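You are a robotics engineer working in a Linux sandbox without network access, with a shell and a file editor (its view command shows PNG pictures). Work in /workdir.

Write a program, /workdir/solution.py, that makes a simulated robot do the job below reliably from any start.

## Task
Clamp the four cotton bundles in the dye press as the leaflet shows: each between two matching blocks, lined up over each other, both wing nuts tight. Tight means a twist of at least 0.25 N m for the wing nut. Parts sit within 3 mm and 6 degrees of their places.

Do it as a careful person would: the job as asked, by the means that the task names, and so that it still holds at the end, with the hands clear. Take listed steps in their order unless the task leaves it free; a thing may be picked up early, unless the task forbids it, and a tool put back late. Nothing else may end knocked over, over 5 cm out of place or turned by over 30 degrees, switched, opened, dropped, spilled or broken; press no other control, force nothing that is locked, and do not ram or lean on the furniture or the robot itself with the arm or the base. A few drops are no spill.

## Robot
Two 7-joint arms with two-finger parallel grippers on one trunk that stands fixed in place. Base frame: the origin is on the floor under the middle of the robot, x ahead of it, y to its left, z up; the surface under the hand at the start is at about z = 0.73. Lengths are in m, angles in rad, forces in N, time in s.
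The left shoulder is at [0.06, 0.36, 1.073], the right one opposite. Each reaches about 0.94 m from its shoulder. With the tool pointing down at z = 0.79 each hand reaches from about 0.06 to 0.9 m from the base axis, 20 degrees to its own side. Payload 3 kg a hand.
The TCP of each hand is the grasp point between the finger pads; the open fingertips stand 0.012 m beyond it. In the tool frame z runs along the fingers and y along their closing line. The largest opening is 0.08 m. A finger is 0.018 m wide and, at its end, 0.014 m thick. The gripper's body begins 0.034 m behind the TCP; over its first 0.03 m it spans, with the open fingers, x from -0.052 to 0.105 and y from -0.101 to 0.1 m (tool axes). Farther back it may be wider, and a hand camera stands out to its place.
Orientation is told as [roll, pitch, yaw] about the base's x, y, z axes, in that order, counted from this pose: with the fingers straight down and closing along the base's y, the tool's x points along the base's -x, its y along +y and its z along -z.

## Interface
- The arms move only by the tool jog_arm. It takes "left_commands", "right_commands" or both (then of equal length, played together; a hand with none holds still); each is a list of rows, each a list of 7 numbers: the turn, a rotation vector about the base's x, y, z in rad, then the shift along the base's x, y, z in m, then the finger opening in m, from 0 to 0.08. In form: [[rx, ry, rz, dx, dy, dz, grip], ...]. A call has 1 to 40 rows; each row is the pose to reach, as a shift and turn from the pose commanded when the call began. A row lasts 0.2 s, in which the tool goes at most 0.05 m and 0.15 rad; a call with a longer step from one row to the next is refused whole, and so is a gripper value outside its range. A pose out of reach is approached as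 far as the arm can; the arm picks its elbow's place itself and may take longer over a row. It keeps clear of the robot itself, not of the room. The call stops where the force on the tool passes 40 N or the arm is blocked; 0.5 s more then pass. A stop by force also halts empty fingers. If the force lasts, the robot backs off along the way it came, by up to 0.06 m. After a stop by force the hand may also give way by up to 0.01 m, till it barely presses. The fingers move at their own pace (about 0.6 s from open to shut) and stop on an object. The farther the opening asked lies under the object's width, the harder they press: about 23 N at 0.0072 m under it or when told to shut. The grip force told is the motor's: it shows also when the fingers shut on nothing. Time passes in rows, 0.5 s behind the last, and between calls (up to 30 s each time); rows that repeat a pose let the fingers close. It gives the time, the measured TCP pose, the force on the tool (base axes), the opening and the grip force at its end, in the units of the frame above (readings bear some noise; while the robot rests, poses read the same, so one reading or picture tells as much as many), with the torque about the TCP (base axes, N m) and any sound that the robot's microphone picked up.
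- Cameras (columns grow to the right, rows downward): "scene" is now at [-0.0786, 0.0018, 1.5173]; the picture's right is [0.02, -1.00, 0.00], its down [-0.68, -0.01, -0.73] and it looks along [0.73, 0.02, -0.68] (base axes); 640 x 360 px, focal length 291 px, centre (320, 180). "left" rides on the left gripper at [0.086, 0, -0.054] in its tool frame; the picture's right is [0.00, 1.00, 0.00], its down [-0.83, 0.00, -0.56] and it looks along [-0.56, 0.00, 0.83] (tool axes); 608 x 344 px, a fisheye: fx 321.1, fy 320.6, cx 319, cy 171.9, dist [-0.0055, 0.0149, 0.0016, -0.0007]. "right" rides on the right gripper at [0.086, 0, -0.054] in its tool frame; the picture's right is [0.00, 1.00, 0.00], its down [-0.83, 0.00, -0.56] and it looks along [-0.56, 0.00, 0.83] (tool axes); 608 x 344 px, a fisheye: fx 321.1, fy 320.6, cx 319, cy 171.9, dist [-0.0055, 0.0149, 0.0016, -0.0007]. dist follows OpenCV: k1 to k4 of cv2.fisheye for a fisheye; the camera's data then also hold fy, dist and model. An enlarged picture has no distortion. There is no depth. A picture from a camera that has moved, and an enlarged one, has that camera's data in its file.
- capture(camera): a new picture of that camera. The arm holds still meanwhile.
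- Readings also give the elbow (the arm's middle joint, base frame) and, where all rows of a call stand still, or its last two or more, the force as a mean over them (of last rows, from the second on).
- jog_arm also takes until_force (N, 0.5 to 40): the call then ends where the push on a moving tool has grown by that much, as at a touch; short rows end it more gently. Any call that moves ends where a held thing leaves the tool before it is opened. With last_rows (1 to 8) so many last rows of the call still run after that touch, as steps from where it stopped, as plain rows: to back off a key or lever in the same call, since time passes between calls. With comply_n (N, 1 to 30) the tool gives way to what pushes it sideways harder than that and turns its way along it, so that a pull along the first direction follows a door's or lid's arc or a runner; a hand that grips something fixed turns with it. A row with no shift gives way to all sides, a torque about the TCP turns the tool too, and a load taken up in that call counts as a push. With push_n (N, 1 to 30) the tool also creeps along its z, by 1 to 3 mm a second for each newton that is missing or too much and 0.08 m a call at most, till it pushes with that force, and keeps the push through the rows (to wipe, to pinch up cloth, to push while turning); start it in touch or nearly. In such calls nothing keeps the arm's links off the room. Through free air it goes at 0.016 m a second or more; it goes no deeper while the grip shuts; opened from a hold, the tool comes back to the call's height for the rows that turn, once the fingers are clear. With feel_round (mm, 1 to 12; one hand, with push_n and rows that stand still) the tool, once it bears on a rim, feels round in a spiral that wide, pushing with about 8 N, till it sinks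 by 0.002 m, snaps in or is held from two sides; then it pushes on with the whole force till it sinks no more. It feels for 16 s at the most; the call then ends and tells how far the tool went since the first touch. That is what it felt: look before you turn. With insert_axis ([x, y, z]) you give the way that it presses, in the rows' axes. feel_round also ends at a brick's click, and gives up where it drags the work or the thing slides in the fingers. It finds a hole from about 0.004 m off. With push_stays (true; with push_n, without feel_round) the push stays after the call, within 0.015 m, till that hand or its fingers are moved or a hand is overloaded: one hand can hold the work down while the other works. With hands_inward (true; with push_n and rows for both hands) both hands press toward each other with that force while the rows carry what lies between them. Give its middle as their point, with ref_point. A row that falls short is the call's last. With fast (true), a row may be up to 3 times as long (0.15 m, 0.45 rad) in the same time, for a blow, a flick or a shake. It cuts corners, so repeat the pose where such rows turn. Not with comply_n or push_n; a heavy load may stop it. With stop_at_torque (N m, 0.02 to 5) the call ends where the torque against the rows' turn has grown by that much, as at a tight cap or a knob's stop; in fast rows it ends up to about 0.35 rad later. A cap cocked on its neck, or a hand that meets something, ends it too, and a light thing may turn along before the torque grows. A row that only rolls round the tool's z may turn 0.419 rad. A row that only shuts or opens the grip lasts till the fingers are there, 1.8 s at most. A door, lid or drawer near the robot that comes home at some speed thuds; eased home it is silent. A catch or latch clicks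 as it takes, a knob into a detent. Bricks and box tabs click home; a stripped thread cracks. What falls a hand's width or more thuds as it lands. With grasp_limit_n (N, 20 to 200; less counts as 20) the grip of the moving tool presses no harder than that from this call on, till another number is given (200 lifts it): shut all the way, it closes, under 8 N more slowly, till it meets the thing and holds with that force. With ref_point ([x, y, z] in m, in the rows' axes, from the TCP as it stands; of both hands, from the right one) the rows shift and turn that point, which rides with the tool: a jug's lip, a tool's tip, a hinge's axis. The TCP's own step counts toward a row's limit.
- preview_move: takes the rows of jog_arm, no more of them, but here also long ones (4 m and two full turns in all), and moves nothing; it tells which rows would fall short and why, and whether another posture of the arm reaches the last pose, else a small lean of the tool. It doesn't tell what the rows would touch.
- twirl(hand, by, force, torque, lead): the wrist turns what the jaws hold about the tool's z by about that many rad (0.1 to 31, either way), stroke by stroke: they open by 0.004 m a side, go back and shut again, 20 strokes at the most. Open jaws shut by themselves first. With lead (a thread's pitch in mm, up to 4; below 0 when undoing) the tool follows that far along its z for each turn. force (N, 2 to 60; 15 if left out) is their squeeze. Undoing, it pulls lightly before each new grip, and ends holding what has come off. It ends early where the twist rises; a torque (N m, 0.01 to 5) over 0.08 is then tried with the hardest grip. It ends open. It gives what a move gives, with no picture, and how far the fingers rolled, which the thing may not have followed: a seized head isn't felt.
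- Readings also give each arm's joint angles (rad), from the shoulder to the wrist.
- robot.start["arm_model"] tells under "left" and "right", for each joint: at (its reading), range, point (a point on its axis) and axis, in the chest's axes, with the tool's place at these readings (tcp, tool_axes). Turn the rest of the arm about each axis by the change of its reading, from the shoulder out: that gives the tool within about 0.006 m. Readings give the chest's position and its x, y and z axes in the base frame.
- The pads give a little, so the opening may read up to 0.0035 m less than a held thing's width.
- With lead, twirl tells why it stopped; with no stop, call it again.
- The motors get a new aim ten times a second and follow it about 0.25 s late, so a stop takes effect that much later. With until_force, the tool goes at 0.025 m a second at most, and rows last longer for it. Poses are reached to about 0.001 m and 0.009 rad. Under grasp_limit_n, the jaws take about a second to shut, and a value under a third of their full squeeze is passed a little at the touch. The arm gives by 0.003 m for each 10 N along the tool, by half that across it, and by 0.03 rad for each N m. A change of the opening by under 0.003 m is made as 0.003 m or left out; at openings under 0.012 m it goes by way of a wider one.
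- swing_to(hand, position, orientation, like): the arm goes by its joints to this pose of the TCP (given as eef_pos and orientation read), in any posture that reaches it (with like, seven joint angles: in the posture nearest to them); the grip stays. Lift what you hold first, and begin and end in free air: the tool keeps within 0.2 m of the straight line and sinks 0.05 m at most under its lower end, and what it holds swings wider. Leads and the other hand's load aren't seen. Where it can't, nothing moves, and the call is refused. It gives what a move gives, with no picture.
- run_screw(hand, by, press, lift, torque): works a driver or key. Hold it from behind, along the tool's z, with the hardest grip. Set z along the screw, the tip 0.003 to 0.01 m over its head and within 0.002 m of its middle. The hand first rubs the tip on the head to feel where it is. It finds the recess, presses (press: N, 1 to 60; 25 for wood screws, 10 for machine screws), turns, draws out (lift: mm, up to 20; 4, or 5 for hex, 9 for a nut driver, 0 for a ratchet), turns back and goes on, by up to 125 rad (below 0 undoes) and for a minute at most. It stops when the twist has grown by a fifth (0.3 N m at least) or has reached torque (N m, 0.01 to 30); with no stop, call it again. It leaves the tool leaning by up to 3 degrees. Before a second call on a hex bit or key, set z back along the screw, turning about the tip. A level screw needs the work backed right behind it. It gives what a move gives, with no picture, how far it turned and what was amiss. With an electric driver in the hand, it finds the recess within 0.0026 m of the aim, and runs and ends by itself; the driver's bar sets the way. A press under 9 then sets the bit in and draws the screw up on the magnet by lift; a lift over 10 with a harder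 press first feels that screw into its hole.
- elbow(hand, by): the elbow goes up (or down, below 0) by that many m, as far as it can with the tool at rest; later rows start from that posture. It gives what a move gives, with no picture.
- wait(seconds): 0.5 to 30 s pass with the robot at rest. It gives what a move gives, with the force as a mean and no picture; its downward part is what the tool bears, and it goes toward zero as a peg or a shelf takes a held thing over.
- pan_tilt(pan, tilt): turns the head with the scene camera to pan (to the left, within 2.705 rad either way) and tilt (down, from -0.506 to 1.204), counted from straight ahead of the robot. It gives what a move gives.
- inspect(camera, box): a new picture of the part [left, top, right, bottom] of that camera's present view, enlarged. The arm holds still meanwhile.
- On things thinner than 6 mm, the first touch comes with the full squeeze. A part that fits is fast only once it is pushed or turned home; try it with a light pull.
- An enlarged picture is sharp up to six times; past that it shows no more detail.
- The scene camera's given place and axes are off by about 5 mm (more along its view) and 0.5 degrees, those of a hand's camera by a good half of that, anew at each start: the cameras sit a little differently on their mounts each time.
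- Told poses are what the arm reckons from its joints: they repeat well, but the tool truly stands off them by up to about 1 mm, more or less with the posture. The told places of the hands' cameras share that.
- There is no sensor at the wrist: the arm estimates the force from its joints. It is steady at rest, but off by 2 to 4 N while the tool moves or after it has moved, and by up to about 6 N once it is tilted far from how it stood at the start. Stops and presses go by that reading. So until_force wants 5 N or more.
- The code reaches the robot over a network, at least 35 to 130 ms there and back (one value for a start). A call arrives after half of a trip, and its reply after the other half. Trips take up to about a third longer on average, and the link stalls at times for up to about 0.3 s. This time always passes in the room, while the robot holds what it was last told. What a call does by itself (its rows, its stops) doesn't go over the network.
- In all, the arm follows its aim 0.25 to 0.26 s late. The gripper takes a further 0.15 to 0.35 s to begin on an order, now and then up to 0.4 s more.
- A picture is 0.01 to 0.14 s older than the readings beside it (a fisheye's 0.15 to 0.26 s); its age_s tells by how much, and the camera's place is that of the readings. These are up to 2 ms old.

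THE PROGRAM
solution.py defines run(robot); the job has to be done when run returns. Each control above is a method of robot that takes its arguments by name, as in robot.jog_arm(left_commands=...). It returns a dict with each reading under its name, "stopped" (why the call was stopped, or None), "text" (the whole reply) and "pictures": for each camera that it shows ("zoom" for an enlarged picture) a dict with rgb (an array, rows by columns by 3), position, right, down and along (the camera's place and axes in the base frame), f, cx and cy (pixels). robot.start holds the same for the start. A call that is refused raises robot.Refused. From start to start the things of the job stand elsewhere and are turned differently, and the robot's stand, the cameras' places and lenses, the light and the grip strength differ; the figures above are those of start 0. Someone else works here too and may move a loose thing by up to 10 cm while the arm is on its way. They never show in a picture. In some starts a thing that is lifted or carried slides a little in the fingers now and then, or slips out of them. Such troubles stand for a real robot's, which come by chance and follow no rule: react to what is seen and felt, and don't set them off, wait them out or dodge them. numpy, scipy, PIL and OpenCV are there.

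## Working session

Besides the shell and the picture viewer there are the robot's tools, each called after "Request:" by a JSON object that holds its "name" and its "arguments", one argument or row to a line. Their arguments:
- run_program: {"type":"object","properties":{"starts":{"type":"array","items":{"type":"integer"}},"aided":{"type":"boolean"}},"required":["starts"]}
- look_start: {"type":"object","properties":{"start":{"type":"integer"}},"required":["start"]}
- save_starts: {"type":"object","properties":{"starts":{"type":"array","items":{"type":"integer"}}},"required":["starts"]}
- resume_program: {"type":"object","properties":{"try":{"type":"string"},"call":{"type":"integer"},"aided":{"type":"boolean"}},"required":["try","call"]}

Start 0 reads:
time_s: 0.0
left_eef_pos: [0.4667, 0.2323, 1.0461]
left_orientation: [0.0, 0.002, 0.002]
left_contact_force: [0.0, 0.0, 0.0]
left_ft_torque: [0.0, 0.0, 0.0]
left_grip_width: 0.0799
left_gripper_force: 0.1
left_joint angles: [0.148, -0.34, 0.15, 2.496, 0.059, 0.983, 0.257]
left_elbow: [0.03, 0.3521, 1.3979]
right_eef_pos: [0.6099, -0.1559, 0.9911]
right_orientation: [0.0, 0.0, 0.0]
right_contact_force: [0.0, 0.0, 0.0]
right_ft_torque: [0.0, 0.0, 0.0]
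right_grip_width: 0.0799
right_gripper_force: 0.0
right_joint angles: [0.284, 0.201, 0.073, 2.026, -0.019, 0.916, 0.367]
right_elbow: [0.1959, -0.3139, 1.3659]
chest position: [0.0001, 0.0, 1.0728]
chest axes: [[1.0, 0.0004, 0.0], [-0.0004, 1.0, 0.0], [0.0, 0.0, 1.0]]
head pan, tilt: [0.021, 0.752]
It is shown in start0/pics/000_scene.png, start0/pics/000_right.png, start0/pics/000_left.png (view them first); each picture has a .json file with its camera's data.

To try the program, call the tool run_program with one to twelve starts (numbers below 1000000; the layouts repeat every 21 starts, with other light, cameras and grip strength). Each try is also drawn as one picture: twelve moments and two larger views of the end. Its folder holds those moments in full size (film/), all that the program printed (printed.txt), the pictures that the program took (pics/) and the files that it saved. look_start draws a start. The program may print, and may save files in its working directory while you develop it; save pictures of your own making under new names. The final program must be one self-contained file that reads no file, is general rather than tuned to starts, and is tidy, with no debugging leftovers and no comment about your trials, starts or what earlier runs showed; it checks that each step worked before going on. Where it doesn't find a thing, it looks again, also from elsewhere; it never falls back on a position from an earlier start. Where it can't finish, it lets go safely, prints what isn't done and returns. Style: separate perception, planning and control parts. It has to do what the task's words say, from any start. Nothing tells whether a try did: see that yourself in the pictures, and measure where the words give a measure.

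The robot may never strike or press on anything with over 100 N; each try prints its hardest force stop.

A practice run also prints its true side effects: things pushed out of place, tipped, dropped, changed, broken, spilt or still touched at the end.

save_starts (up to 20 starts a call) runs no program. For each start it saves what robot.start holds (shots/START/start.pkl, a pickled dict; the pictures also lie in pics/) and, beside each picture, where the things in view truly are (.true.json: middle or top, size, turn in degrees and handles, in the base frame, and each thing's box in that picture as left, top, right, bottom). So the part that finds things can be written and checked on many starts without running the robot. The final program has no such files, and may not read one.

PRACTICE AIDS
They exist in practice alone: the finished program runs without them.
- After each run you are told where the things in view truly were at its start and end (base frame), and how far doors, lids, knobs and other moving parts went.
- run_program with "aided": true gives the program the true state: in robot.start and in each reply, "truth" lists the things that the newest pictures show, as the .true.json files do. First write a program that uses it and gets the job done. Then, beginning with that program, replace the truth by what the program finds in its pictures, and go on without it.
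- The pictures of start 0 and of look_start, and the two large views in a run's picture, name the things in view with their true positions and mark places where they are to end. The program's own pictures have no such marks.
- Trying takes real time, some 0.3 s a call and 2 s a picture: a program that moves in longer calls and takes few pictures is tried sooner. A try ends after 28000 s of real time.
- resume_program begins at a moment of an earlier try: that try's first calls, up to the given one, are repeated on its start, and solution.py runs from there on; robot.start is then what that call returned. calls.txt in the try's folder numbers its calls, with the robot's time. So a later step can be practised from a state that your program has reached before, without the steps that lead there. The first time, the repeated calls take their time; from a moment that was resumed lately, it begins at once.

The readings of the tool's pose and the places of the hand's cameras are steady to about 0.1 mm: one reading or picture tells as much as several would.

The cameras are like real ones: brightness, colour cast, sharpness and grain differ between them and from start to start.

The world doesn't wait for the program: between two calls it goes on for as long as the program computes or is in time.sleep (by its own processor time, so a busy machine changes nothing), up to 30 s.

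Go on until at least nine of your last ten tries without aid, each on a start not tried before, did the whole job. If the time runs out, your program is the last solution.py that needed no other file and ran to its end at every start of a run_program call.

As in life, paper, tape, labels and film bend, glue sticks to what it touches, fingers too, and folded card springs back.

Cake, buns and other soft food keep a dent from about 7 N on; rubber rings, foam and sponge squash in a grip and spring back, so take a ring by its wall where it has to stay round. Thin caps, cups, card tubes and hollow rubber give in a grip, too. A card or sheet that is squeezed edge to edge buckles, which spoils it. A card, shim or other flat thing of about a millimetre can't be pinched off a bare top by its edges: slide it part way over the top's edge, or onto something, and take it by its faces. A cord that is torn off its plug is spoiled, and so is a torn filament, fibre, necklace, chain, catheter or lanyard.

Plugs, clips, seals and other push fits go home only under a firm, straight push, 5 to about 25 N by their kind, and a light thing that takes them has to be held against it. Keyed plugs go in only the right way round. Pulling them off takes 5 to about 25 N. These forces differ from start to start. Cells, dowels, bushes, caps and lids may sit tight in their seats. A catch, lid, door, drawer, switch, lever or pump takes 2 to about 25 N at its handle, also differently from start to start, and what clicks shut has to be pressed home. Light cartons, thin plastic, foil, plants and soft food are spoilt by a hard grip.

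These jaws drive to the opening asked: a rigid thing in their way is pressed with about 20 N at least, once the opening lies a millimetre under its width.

```bash
cd /workdir && ls -laR . | head -60 && cat start0/pics/*.json && nproc && free -g && python3 -V
```

```text
.:
total 16
drwxr-xr-x  4 agent agent 4096 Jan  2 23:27 .
drwxr-xr-x 22 root  root  4096 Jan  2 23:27 ..
drwxr-xr-x  2 agent agent 4096 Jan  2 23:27 pics
drwxr-xr-x  3 agent agent 4096 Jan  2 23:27 start0

./pics:
total 8
drwxr-xr-x 2 agent agent 4096 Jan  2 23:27 .
drwxr-xr-x 4 agent agent 4096 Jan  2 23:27 ..

./start0:
total 12
drwxr-xr-x 3 agent agent 4096 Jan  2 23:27 .
drwxr-xr-x 4 agent agent 4096 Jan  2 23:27 ..
drwxr-xr-x 2 agent agent 4096 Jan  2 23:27 pics

./start0/pics:
total 948
drwxr-xr-x 2 agent agent   4096 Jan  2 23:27 .
drwxr-xr-x 3 agent agent   4096 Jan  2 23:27 ..
-rw-r--r-- 1 agent agent    270 Jan  1  1970 000_left.json
-rw-r--r-- 1 agent agent 283508 Jan  1  1970 000_left.png
-rw-r--r-- 1 agent agent    274 Jan  1  1970 000_right.json
-rw-r--r-- 1 agent agent 314083 Jan  1  1970 000_right.png
-rw-r--r-- 1 agent agent    199 Jan  1  1970 000_scene.json
-rw-r--r-- 1 agent agent 345041 Jan  1  1970 000_scene.png
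{"position": [0.3813, 0.2333, 1.101], "right": [-0.0006, 1.0, -0.0006], "down": [0.8279, 0.0008, 0.561], "along": [0.561, -0.0001, -0.8279], "f": 321.1, "cx": 319.0, "cy": 171.9, "fy": 320.6, "dist": [-0.0055, 0.0149, 0.0016, -0.0007], "model": "fisheye", "age_s": 0.24}{"position": [0.5231, -0.1563, 1.0452], "right": [-0.0007, 1.0, -0.0001], "down": [0.8272, 0.0006, 0.5619], "along": [0.5619, 0.0003, -0.8272], "f": 321.1, "cx": 319.0, "cy": 171.9, "fy": 320.6, "dist": [-0.0055, 0.0149, 0.0016, -0.0007], "model": "fisheye", "age_s": 0.211}{"position": [-0.0786, 0.0018, 1.5173], "right": [0.0216, -0.9998, 0.0], "down": [-0.6832, -0.0147, -0.7301], "along": [0.7299, 0.0158, -0.6833], "f": 291.2, "cx": 320.0, "cy": 180.0, "age_s": 0.134}2
               total        used        free      shared  buff/cache   available
Mem:               3           0           3           0           0           3
Swap:              0           0           0
Python 3.13.15
```

View /workdir/start0/pics/000_scene.png

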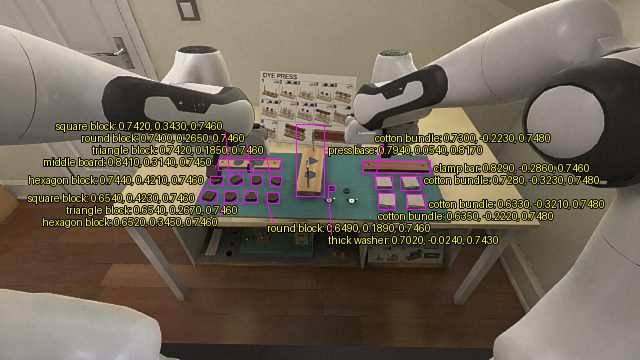

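View /workdir/start0/pics/000_right.png

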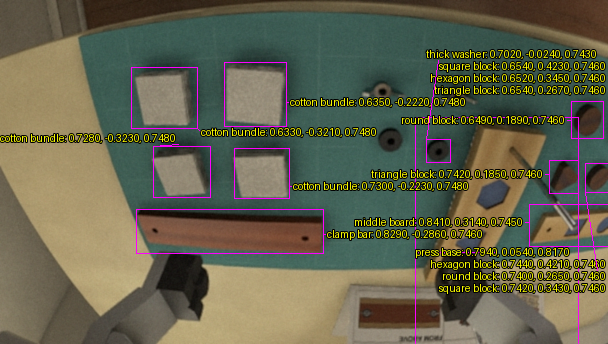

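View /workdir/start0/pics/000_left.png

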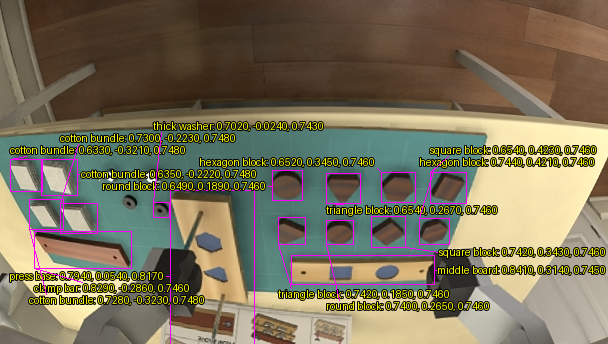

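Request:
{"name": "save_starts", "arguments": {
  "starts": [0,1,2,3,4,5,6,7,8,9]
}}

```text
shots/0: start.pkl, pics/000_scene.true.json, pics/000_right.true.json, pics/000_left.true.json
shots/1: start.pkl, pics/000_scene.true.json, pics/000_right.true.json, pics/000_left.true.json
shots/2: start.pkl, pics/000_scene.true.json, pics/000_right.true.json, pics/000_left.true.json
shots/3: start.pkl, pics/000_scene.true.json, pics/000_right.true.json, pics/000_left.true.json
shots/4: start.pkl, pics/000_scene.true.json, pics/000_right.true.json, pics/000_left.true.json
shots/5: start.pkl, pics/000_scene.true.json, pics/000_right.true.json, pics/000_left.true.json
shots/6: start.pkl, pics/000_scene.true.json, pics/000_right.true.json, pics/000_left.true.json
shots/7: start.pkl, pics/000_scene.true.json, pics/000_right.true.json, pics/000_left.true.json
shots/8: start.pkl, pics/000_scene.true.json, pics/000_right.true.json, pics/000_left.true.json
shots/9: start.pkl, pics/000_scene.true.json, pics/000_right.true.json, pics/000_left.true.json
```

```bash
cd /workdir && cat > solution.py <<'EOF'
import numpy as np
def run(robot):
    print(robot.start.keys())
    print(robot.start['text'])
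    print(robot.start['arm_model'])
    print(robot.start.get('truth'))
    r = robot.inspect(camera="scene", box=[250, 65, 370, 150])
    print(r['text']); print(r.keys()); print({k:(v if k!='rgb' else v.shape) for k,v in r['pictures']['zoom'].items()})
    robot.inspect(camera="scene", box=[255, 68, 315, 110])
    robot.inspect(camera="scene", box=[300, 68, 362, 110])
    robot.inspect(camera="scene", box=[255, 100, 315, 145])
    robot.inspect(camera="scene", box=[300, 100, 362, 145])
    robot.inspect(camera="scene", box=[180, 110, 460, 240])
    robot.inspect(camera="scene", box=[270, 115, 380, 215])
EOF
```

```text
(no output)
```

Request:
{"name": "run_program", "arguments": {
  "starts": [0],
  "aided": true
}}

```text
start 0: the program ran to its end; ended at 1 s after 7 calls; force stops 0; side effects: none; picture: runs/002_start0/film.png
truly, at the start (base frame, m): press base middle [0.794, 0.054, 0.817], turned 177.0 degrees; middle board middle [0.841, 0.314, 0.745], turned -91.0 degrees; clamp bar middle [0.829, -0.286, 0.746], turned -91.0 degrees; triangle block middle [0.654, 0.267, 0.746], turned -91.0 degrees; triangle block middle [0.742, 0.185, 0.746], turned -121.0 degrees; cotton bundle middle [0.635, -0.222, 0.748], turned -97.0 degrees; hexagon block middle [0.744, 0.421, 0.746], turned -66.0 degrees; hexagon block middle [0.652, 0.345, 0.746], turned -96.0 degrees; cotton bundle middle [0.633, -0.321, 0.748], turned -93.0 degrees; round block middle [0.74, 0.265, 0.746], turned -41.0 degrees; round block middle [0.649, 0.189, 0.746], turned -71.0 degrees; cotton bundle middle [0.73, -0.223, 0.748], turned -89.0 degrees; square block middle [0.654, 0.423, 0.746], turned -16.0 degrees; square block middle [0.742, 0.343, 0.746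], turned -46.0 degrees; cotton bundle middle [0.728, -0.323, 0.748], turned -85.0 degrees; thick washer middle [0.702, -0.024, 0.743], turned 9.0 degrees
truly, at the end (base frame, m): press base middle [0.794, 0.054, 0.817], turned 177.0 degrees; middle board middle [0.841, 0.314, 0.745], turned -91.0 degrees; clamp bar middle [0.829, -0.286, 0.746], turned -91.0 degrees; triangle block middle [0.654, 0.267, 0.746], turned -91.0 degrees; triangle block middle [0.742, 0.185, 0.746], turned -121.0 degrees; cotton bundle middle [0.635, -0.222, 0.748], turned -97.0 degrees; hexagon block middle [0.744, 0.421, 0.746], turned -66.0 degrees; hexagon block middle [0.652, 0.345, 0.746], turned -96.0 degrees; cotton bundle middle [0.633, -0.321, 0.748], turned -93.0 degrees; round block middle [0.74, 0.265, 0.746], turned -41.0 degrees; round block middle [0.649, 0.189, 0.746], turned -71.0 degrees; cotton bundle middle [0.73, -0.223, 0.748], turned -89.0 degrees; square block middle [0.654, 0.423, 0.746], turned -16.0 degrees; square block middle [0.742, 0.343, 0.746], turned -46.0 degrees; cotton bundle middle [0.728, -0.323, 0.748], turned -85.0 degrees; thick washer middle [0.702, -0.024, 0.743], turned 9.0 degrees
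, 'yaw': -91.0, 'tilt': 0, 'foot_top_z': [0.739, 0.751]}, {'name': 'clamp bar', 'centre': [0.829, -0.286, 0.746], 'size': [0.26, 0.056, 0.014], 'yaw': -91.0, 'tilt': 0, 'foot_top_z': [0.739, 0.753]}, {'name': 'triangle block', 'centre': [0.654, 0.267, 0.746], 'size': [0.046, 0.04, 0.014], 'yaw': -91.0, 'tilt': 0, 'foot_top_z': [0.739, 0.753]}, {'name': 'triangle block', 'centre': [0.742, 0.185, 0.746], 'size': [0.046, 0.04, 0.014], 'yaw': -121.0, 'tilt': 0, 'foot_top_z': [0.739, 0.753]}, {'name': 'cotton bundle', 'centre': [0.635, -0.222, 0.748], 'size': [0.056, 0.056, 0.019], 'yaw': -97.0, 'tilt': 0, 'foot_top_z': [0.739, 0.758]}, {'name': 'hexagon block', 'centre': [0.744, 0.421, 0.746], 'size': [0.048, 0.042, 0.014], 'yaw': -66.0, 'tilt': 0, 'foot_top_z': [0.739, 0.753]}, {'name': 'hexagon block', 'centre': [0.652, 0.345, 0.746], 'size': [0.048, 0.042, 0.014], 'yaw': -96.0, 'tilt': 0, 'foot_top_z': [0.739, 0.753]}, {'name': 'cotton bundle', 'centre': [0.633, -0.321, 0.748], 'size': [0.056, 0.056, 0.019], 'yaw': -93.0, 'tilt': 0, 'foot_top_z': [0.739, 0.758]}, {'name': 'round block', 'centre': [0.74, 0.265, 0.746], 'size': [0.042, 0.042, 0.014], 'yaw': -41.0, 'tilt': 0, 'foot_top_z': [0.739, 0.753]}, {'name': 'round block', 'centre': [0.649, 0.189, 0.746], 'size': [0.042, 0.042, 0.014], 'yaw': -71.0, 'tilt': 0, 'foot_top_z': [0.739, 0.753]}, {'name': 'cotton bundle', 'centre': [0.73, -0.223, 0.748], 'size': [0.056, 0.056, 0.019], 'yaw': -89.0, 'tilt': 0, 'foot_top_z': [0.739, 0.758]}, {'name': 'square block', 'centre': [0.654, 0.423, 0.746], 'size': [0.038, 0.038, 0.014], 'yaw': -16.0, 'tilt': 0, 'foot_top_z': [0.739, 0.753]}, {'name': 'square block', 'centre': [0.742, 0.343, 0.746], 'size': [0.038, 0.038, 0.014], 'yaw': -46.0, 'tilt': 0, 'foot_top_z': [0.739, 0.753]},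 {'name': 'cotton bundle', 'centre': [0.728, -0.323, 0.748], 'size': [0.056, 0.056, 0.019], 'yaw': -85.0, 'tilt': 0, 'foot_top_z': [0.739, 0.758]}, {'name': 'thick washer', 'centre': [0.702, -0.024, 0.743], 'size': [0.026, 0.026, 0.008], 'yaw': 9.0, 'tilt': 0, 'foot_top_z': [0.739, 0.747]}]
4.23 times; it has an f, cx and cy of its own
dict_keys(['stopped', 'text', '4.23 times; it has an f, cx and cy of its own', 'truth', 'pictures'])
{'position': array([-0.0786,  0.0019,  1.5173]), 'right': array([ 0.0212, -0.9998,  0.    ]), 'down': array([-0.6832, -0.0145, -0.7301]), 'along': array([ 0.7299,  0.0155, -0.6833]), 'f': 1233.2, 'cx': 362.4, 'cy': 487.1, 'age_s': 0.104, 'rgb': (360, 640, 3)}
```

```bash
cd /workdir && ls -R runs && cat runs/002_start0/printed.txt | head -c 9000; cat runs/002_start0/calls.txt; cat shots/0/pics/000_right.true.json | head -c 3000
```

```text
runs:
002_start0

runs/002_start0:
calls.txt
film
film.png
pics
printed.txt
solution.py

runs/002_start0/film:
00_0s.png
01_0s.png
02_0s.png
03_0s.png
04_0s.png
05_0s.png
06_1s.png
07_1s.png
08_1s.png
09_1s.png
10_1s.png
11_1s.png

runs/002_start0/pics:
000_left.json
000_left.png
000_right.json
000_right.png
000_scene.json
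000_scene.png
001_zoom.json
001_zoom.png
002_zoom.json
002_zoom.png
003_zoom.json
003_zoom.png
004_zoom.json
004_zoom.png
005_zoom.json
005_zoom.png
006_zoom.json
006_zoom.png
007_zoom.json
007_zoom.png
dict_keys(['stopped', 'text', 'time_s', 'left_eef_pos', 'left_orientation', 'left_contact_force', 'left_ft_torque', 'left_grip_width', 'left_gripper_force', 'left_joint angles', 'left_elbow', 'right_eef_pos', 'right_orientation', 'right_contact_force', 'right_ft_torque', 'right_grip_width', 'right_gripper_force', 'right_joint angles', 'right_elbow', 'chest position', 'chest axes', 'head pan, tilt', 'truth', 'pictures', 'arm_model'])
time_s: 0.0
left_eef_pos: [0.4667, 0.2323, 1.0461]
left_orientation: [0.0, 0.002, 0.002]
left_contact_force: [0.0, 0.0, 0.0]
left_ft_torque: [0.0, 0.0, 0.0]
left_grip_width: 0.0799
left_gripper_force: 0.1
left_joint angles: [0.148, -0.34, 0.15, 2.496, 0.059, 0.983, 0.257]
left_elbow: [0.03, 0.3521, 1.3979]
right_eef_pos: [0.6099, -0.1559, 0.9911]
right_orientation: [0.0, 0.0, 0.0]
right_contact_force: [0.0, 0.0, 0.0]
right_ft_torque: [0.0, 0.0, 0.0]
right_grip_width: 0.0799
right_gripper_force: 0.0
right_joint angles: [0.284, 0.201, 0.073, 2.026, -0.019, 0.916, 0.367]
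right_elbow: [0.1959, -0.3139, 1.3659]
chest position: [0.0001, 0.0, 1.0728]
chest axes: [[1.0, 0.0004, 0.0], [-0.0004, 1.0, 0.0], [0.0, 0.0, 1.0]]
head pan, tilt: [0.021, 0.752]
{'left': {'at': [0.14835, -0.33964, 0.1501, 2.49669, 0.06004, 0.98297, 0.25726], 'range': [[-2.86234, 2.86234], [-1.72788, 1.72788], [-2.86234, 2.86234], [0.10472, 3.03687], [-2.86234, 2.86234], [-0.57596, 3.12414], [-3.64774, 2.07694]], 'point': [[0.06, 0.36, 0.0], [0.06, 0.36, 0.0], [-0.0441, 0.3756, 0.2979], [0.0301, 0.352, 0.3251], [0.382, 0.2546, 0.1803], [0.382, 0.2546, 0.1803], [0.467, 0.2322, 0.0732]], 'axis': [[0.0, 0.0, -1.0], [0.1478, 0.989, 0.0], [0.3295, -0.0493, -0.9429], [0.2856, 0.9571, 0.0498], [-0.8043, 0.2111, 0.5555], [0.2538, 0.9673, -0.0001], [0.001, -0.0002, 1.0]], 'slides': [False, False, False, False, False, False, False], 'tcp': [0.4669, 0.2323, -0.0268], 'tool_axes': [[-1.0, -0.0006, 0.001], [-0.0006, 1.0, 0.0002], [-0.001, 0.0002, -1.0]]}, 'right': {'at': [0.28397, 0.20019, 0.074, 2.0258, -0.0185, 0.9156, 0.36722], 'range': [[-2.86234, 2.86234], [-1.72788, 1.72788], [-2.86234, 2.86234], [0.10472, 3.03687], [-2.86234, 2.86234], [-0.57596, 3.12414], [-3.64774, 2.07694]], 'point': [[0.06, -0.36, 0.0], [0.06, -0.36, 0.0], [0.1203, -0.3424, 0.3097], [0.196, -0.3139, 0.2933], [0.5277, -0.1878, 0.125], [0.5277, -0.1878, 0.125], [0.6098, -0.1561, 0.018]], 'axis': [[0.0, 0.0, 1.0], [-0.2802, 0.9599, 0.0], [0.1909, 0.0557, 0.98], [-0.349, 0.937, 0.0147], [0.7402, 0.2852, -0.6089], [-0.3595, 0.9332, 0.0001], [0.0005, 0.0003, -1.0]], 'slides': [False, False, False, False, False, False, False], 'tcp': [0.6099, -0.1561, -0.082], 'tool_axes': [[-1.0, -0.0004, -0.0005], [-0.0004, 1.0, 0.0003], [0.0005, 0.0003, -1.0]]}}
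[{'name': 'press base', 'centre': [0.794, 0.054, 0.817], 'size': [0.26, 0.09, 0.157], 'yaw': 177.0, 'tilt': 0, 'foot_top_z': [0.739, 0.896]}, {'name': 'middle board', 'centre': [0.841, 0.314, 0.745], 'size': [0.26, 0.056, 0.012], 'yaw': -91.0, 'tilt': 0, 'foot_top_z': [0.739, 0.751]}, {'name': 'clamp bar', 'centre': [0.829, -0.286, 0.746], 'size': [0.26, 0.056, 0.014], 'yaw': -91.0, 'tilt': 0, 'foot_top_z': [0.739, 0.753]}, {'name': 'triangle block', 'centre': [0.654, 0.267, 0.746], 'size': [0.046, 0.04, 0.014], 'yaw': -91.0, 'tilt': 0, 'foot_top_z': [0.739, 0.753]}, {'name': 'triangle block', 'centre': [0.742, 0.185, 0.746], 'size': [0.046, 0.04, 0.014], 'yaw': -121.0, 'tilt': 0, 'foot_top_z': [0.739, 0.753]}, {'name': 'cotton bundle', 'centre': [0.635, -0.222, 0.748], 'size': [0.056, 0.056, 0.019], 'yaw': -97.0, 'tilt': 0, 'foot_top_z': [0.739, 0.758]}, {'name': 'hexagon block', 'centre': [0.744, 0.421, 0.746], 'size': [0.048, 0.042, 0.014], 'yaw': -66.0, 'tilt': 0, 'foot_top_z': [0.739, 0.753]}, {'name': 'hexagon block', 'centre': [0.652, 0.345, 0.746], 'size': [0.048, 0.042, 0.014], 'yaw': -96.0, 'tilt': 0, 'foot_top_z': [0.739, 0.753]}, {'name': 'cotton bundle', 'centre': [0.633, -0.321, 0.748], 'size': [0.056, 0.056, 0.019], 'yaw': -93.0, 'tilt': 0, 'foot_top_z': [0.739, 0.758]}, {'name': 'round block', 'centre': [0.74, 0.265, 0.746], 'size': [0.042, 0.042, 0.014], 'yaw': -41.0, 'tilt': 0, 'foot_top_z': [0.739, 0.753]}, {'name': 'round block', 'centre': [0.649, 0.189, 0.746], 'size': [0.042, 0.042, 0.014], 'yaw': -71.0, 'tilt': 0, 'foot_top_z': [0.739, 0.753]}, {'name': 'cotton bundle', 'centre': [0.73, -0.223, 0.748], 'size': [0.056, 0.056, 0.019], 'yaw': -89.0, 'tilt': 0, 'foot_top_z': [0.739, 0.758]}, {'name': 'square block', 'centre': [0.654, 0.423, 0.746], 'size':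 [0.038, 0.038, 0.014], 'yaw': -16.0, 'tilt': 0, 'foot_top_z': [0.739, 0.753]}, {'name': 'square block', 'centre': [0.742, 0.343, 0.746], 'size': [0.038, 0.038, 0.014], 'yaw': -46.0, 'tilt': 0, 'foot_top_z': [0.739, 0.753]}, {'name': 'cotton bundle', 'centre': [0.728, -0.323, 0.748], 'size': [0.056, 0.056, 0.019], 'yaw': -85.0, 'tilt': 0, 'foot_top_z': [0.739, 0.758]}, {'name': 'thick washer', 'centre': [0.702, -0.024, 0.743], 'size': [0.026, 0.026, 0.008], 'yaw': 9.0, 'tilt': 0, 'foot_top_z': [0.739, 0.747]}]
4.23 times; it has an f, cx and cy of its own
dict_keys(['stopped', 'text', '4.23 times; it has an f, cx and cy of its own', 'truth', 'pictures'])
{'position': array([-0.0786,  0.0019,  1.5173]), 'right': array([ 0.0212, -0.9998,  0.    ]), 'down': array([-0.6832, -0.0145, -0.7301]), 'along': array([ 0.7299,  0.0155, -0.6833]), 'f': 1233.2, 'cx': 362.4, 'cy': 487.1, 'age_s': 0.104, 'rgb': (360, 640, 3)}
1 0.1 s inspect
2 0.2 s inspect
3 0.3 s inspect
4 0.4 s inspect
5 0.5 s inspect
6 0.6 s inspect
7 0.8 s inspect
{"time_s": 0.0, "things": [{"name": "press base", "centre": [0.794, 0.054, 0.817], "size": [0.26, 0.09, 0.157], "yaw": 177.0, "tilt": 0, "foot_top_z": [0.739, 0.896], "box": [415, 117, 578, 359]}, {"name": "middle board", "centre": [0.841, 0.314, 0.745], "size": [0.26, 0.056, 0.012], "yaw": -91.0, "tilt": 0, "foot_top_z": [0.739, 0.751], "box": [529, 204, 637, 246]}, {"name": "clamp bar", "centre": [0.829, -0.286, 0.746], "size": [0.26, 0.056, 0.014], "yaw": -91.0, "tilt": 0, "foot_top_z": [0.739, 0.753], "box": [136, 209, 323, 253]}, {"name": "triangle block", "centre": [0.654, 0.267, 0.746], "size": [0.046, 0.04, 0.014], "yaw": -91.0, "tilt": 0, "foot_top_z": [0.739, 0.753], "box": [608, 111, 636, 143]}, {"name": "triangle block", "centre": [0.742, 0.185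, 0.746], "size": [0.046, 0.04, 0.014], "yaw": -121.0, "tilt": 0, "foot_top_z": [0.739, 0.753], "box": [549, 160, 578, 193]}, {"name": "cotton bundle", "centre": [0.635, -0.222, 0.748], "size": [0.056, 0.056, 0.019], "yaw": -97.0, "tilt": 0, "foot_top_z": [0.739, 0.758], "box": [224, 62, 286, 126]}, {"name": "hexagon block", "centre": [0.744, 0.421, 0.746], "size": [0.048, 0.042, 0.014], "yaw": -66.0, "tilt": 0, "foot_top_z": [0.739, 0.753], "box": [636, 164, 657, 191]}, {"name": "hexagon block", "centre": [0.652, 0.345, 0.746], "size": [0.048, 0.042, 0.014], "yaw": -96.0, "tilt": 0, "foot_top_z": [0.739, 0.753], "box": [633, 113, 660, 146]}, {"name": "cotton bundle", "centre": [0.633, -0.321, 0.748], "size": [0.056, 0.056, 0.019], "yaw": -93.0, "tilt": 0, "foot_top_z": [0.739, 0.758], "box": [131, 67, 197, 128]}, {"name": "round block", "centre": [0.74, 0.265, 0.746], "size": [0.042, 0.042, 0.014], "yaw": -41.0, "tilt": 0, "foot_top_z": [0.739, 0.753], "box": [585, 163, 609, 192]}, {"name": "round block", "centre": [0.649, 0.189, 0.746], "size": [0.042, 0.042, 0.014], "yaw": -71.0, "tilt": 0, "foot_top_z": [0.739, 0.753], "box": [571, 101, 603, 138]}, {"name": "cotton bundle", "centre": [0.73, -0.223, 0.748], "size": [0.056, 0.056, 0.019], "yaw": -89.0, "tilt": 0, "foot_top_z": [0.739, 0.758], "box": [234, 148, 289, 198]}, {"name": "square block", "centre": [0.654, 0.423, 0.746], "size": [0.038, 0.038, 0.014], "yaw": -16.0, "tilt": 0, "foot_top_z": [0.739, 0.753], "box": [656, 117, 681, 149]}, {"name": "square block", "centre": [0.742, 0.343, 0.746], "size": [0.038, 0.038, 0.014], "yaw": -46.0, "tilt": 0, "foot_top_z": [0.739, 0.753], "box": [613, 162, 635, 193]}, {"name": "cotton bundle", "centre": [0.728, -0.323, 0.748], "size": [0.056, 0.056, 0.019], "yaw": -85.0, "tilt":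 0, "foot_top_z": [0.739, 0.758], "box": [153, 146, 210, 197]}, {"name": "thick washer", "centre": [0.702, -0.024, 0.743], "size": [0.026, 0.026, 0.008], "yaw": 9.0, "tilt": 0, "foot_top_z": [0.739, 0.747], "box": [426, 139, 450, 162]}]}
```

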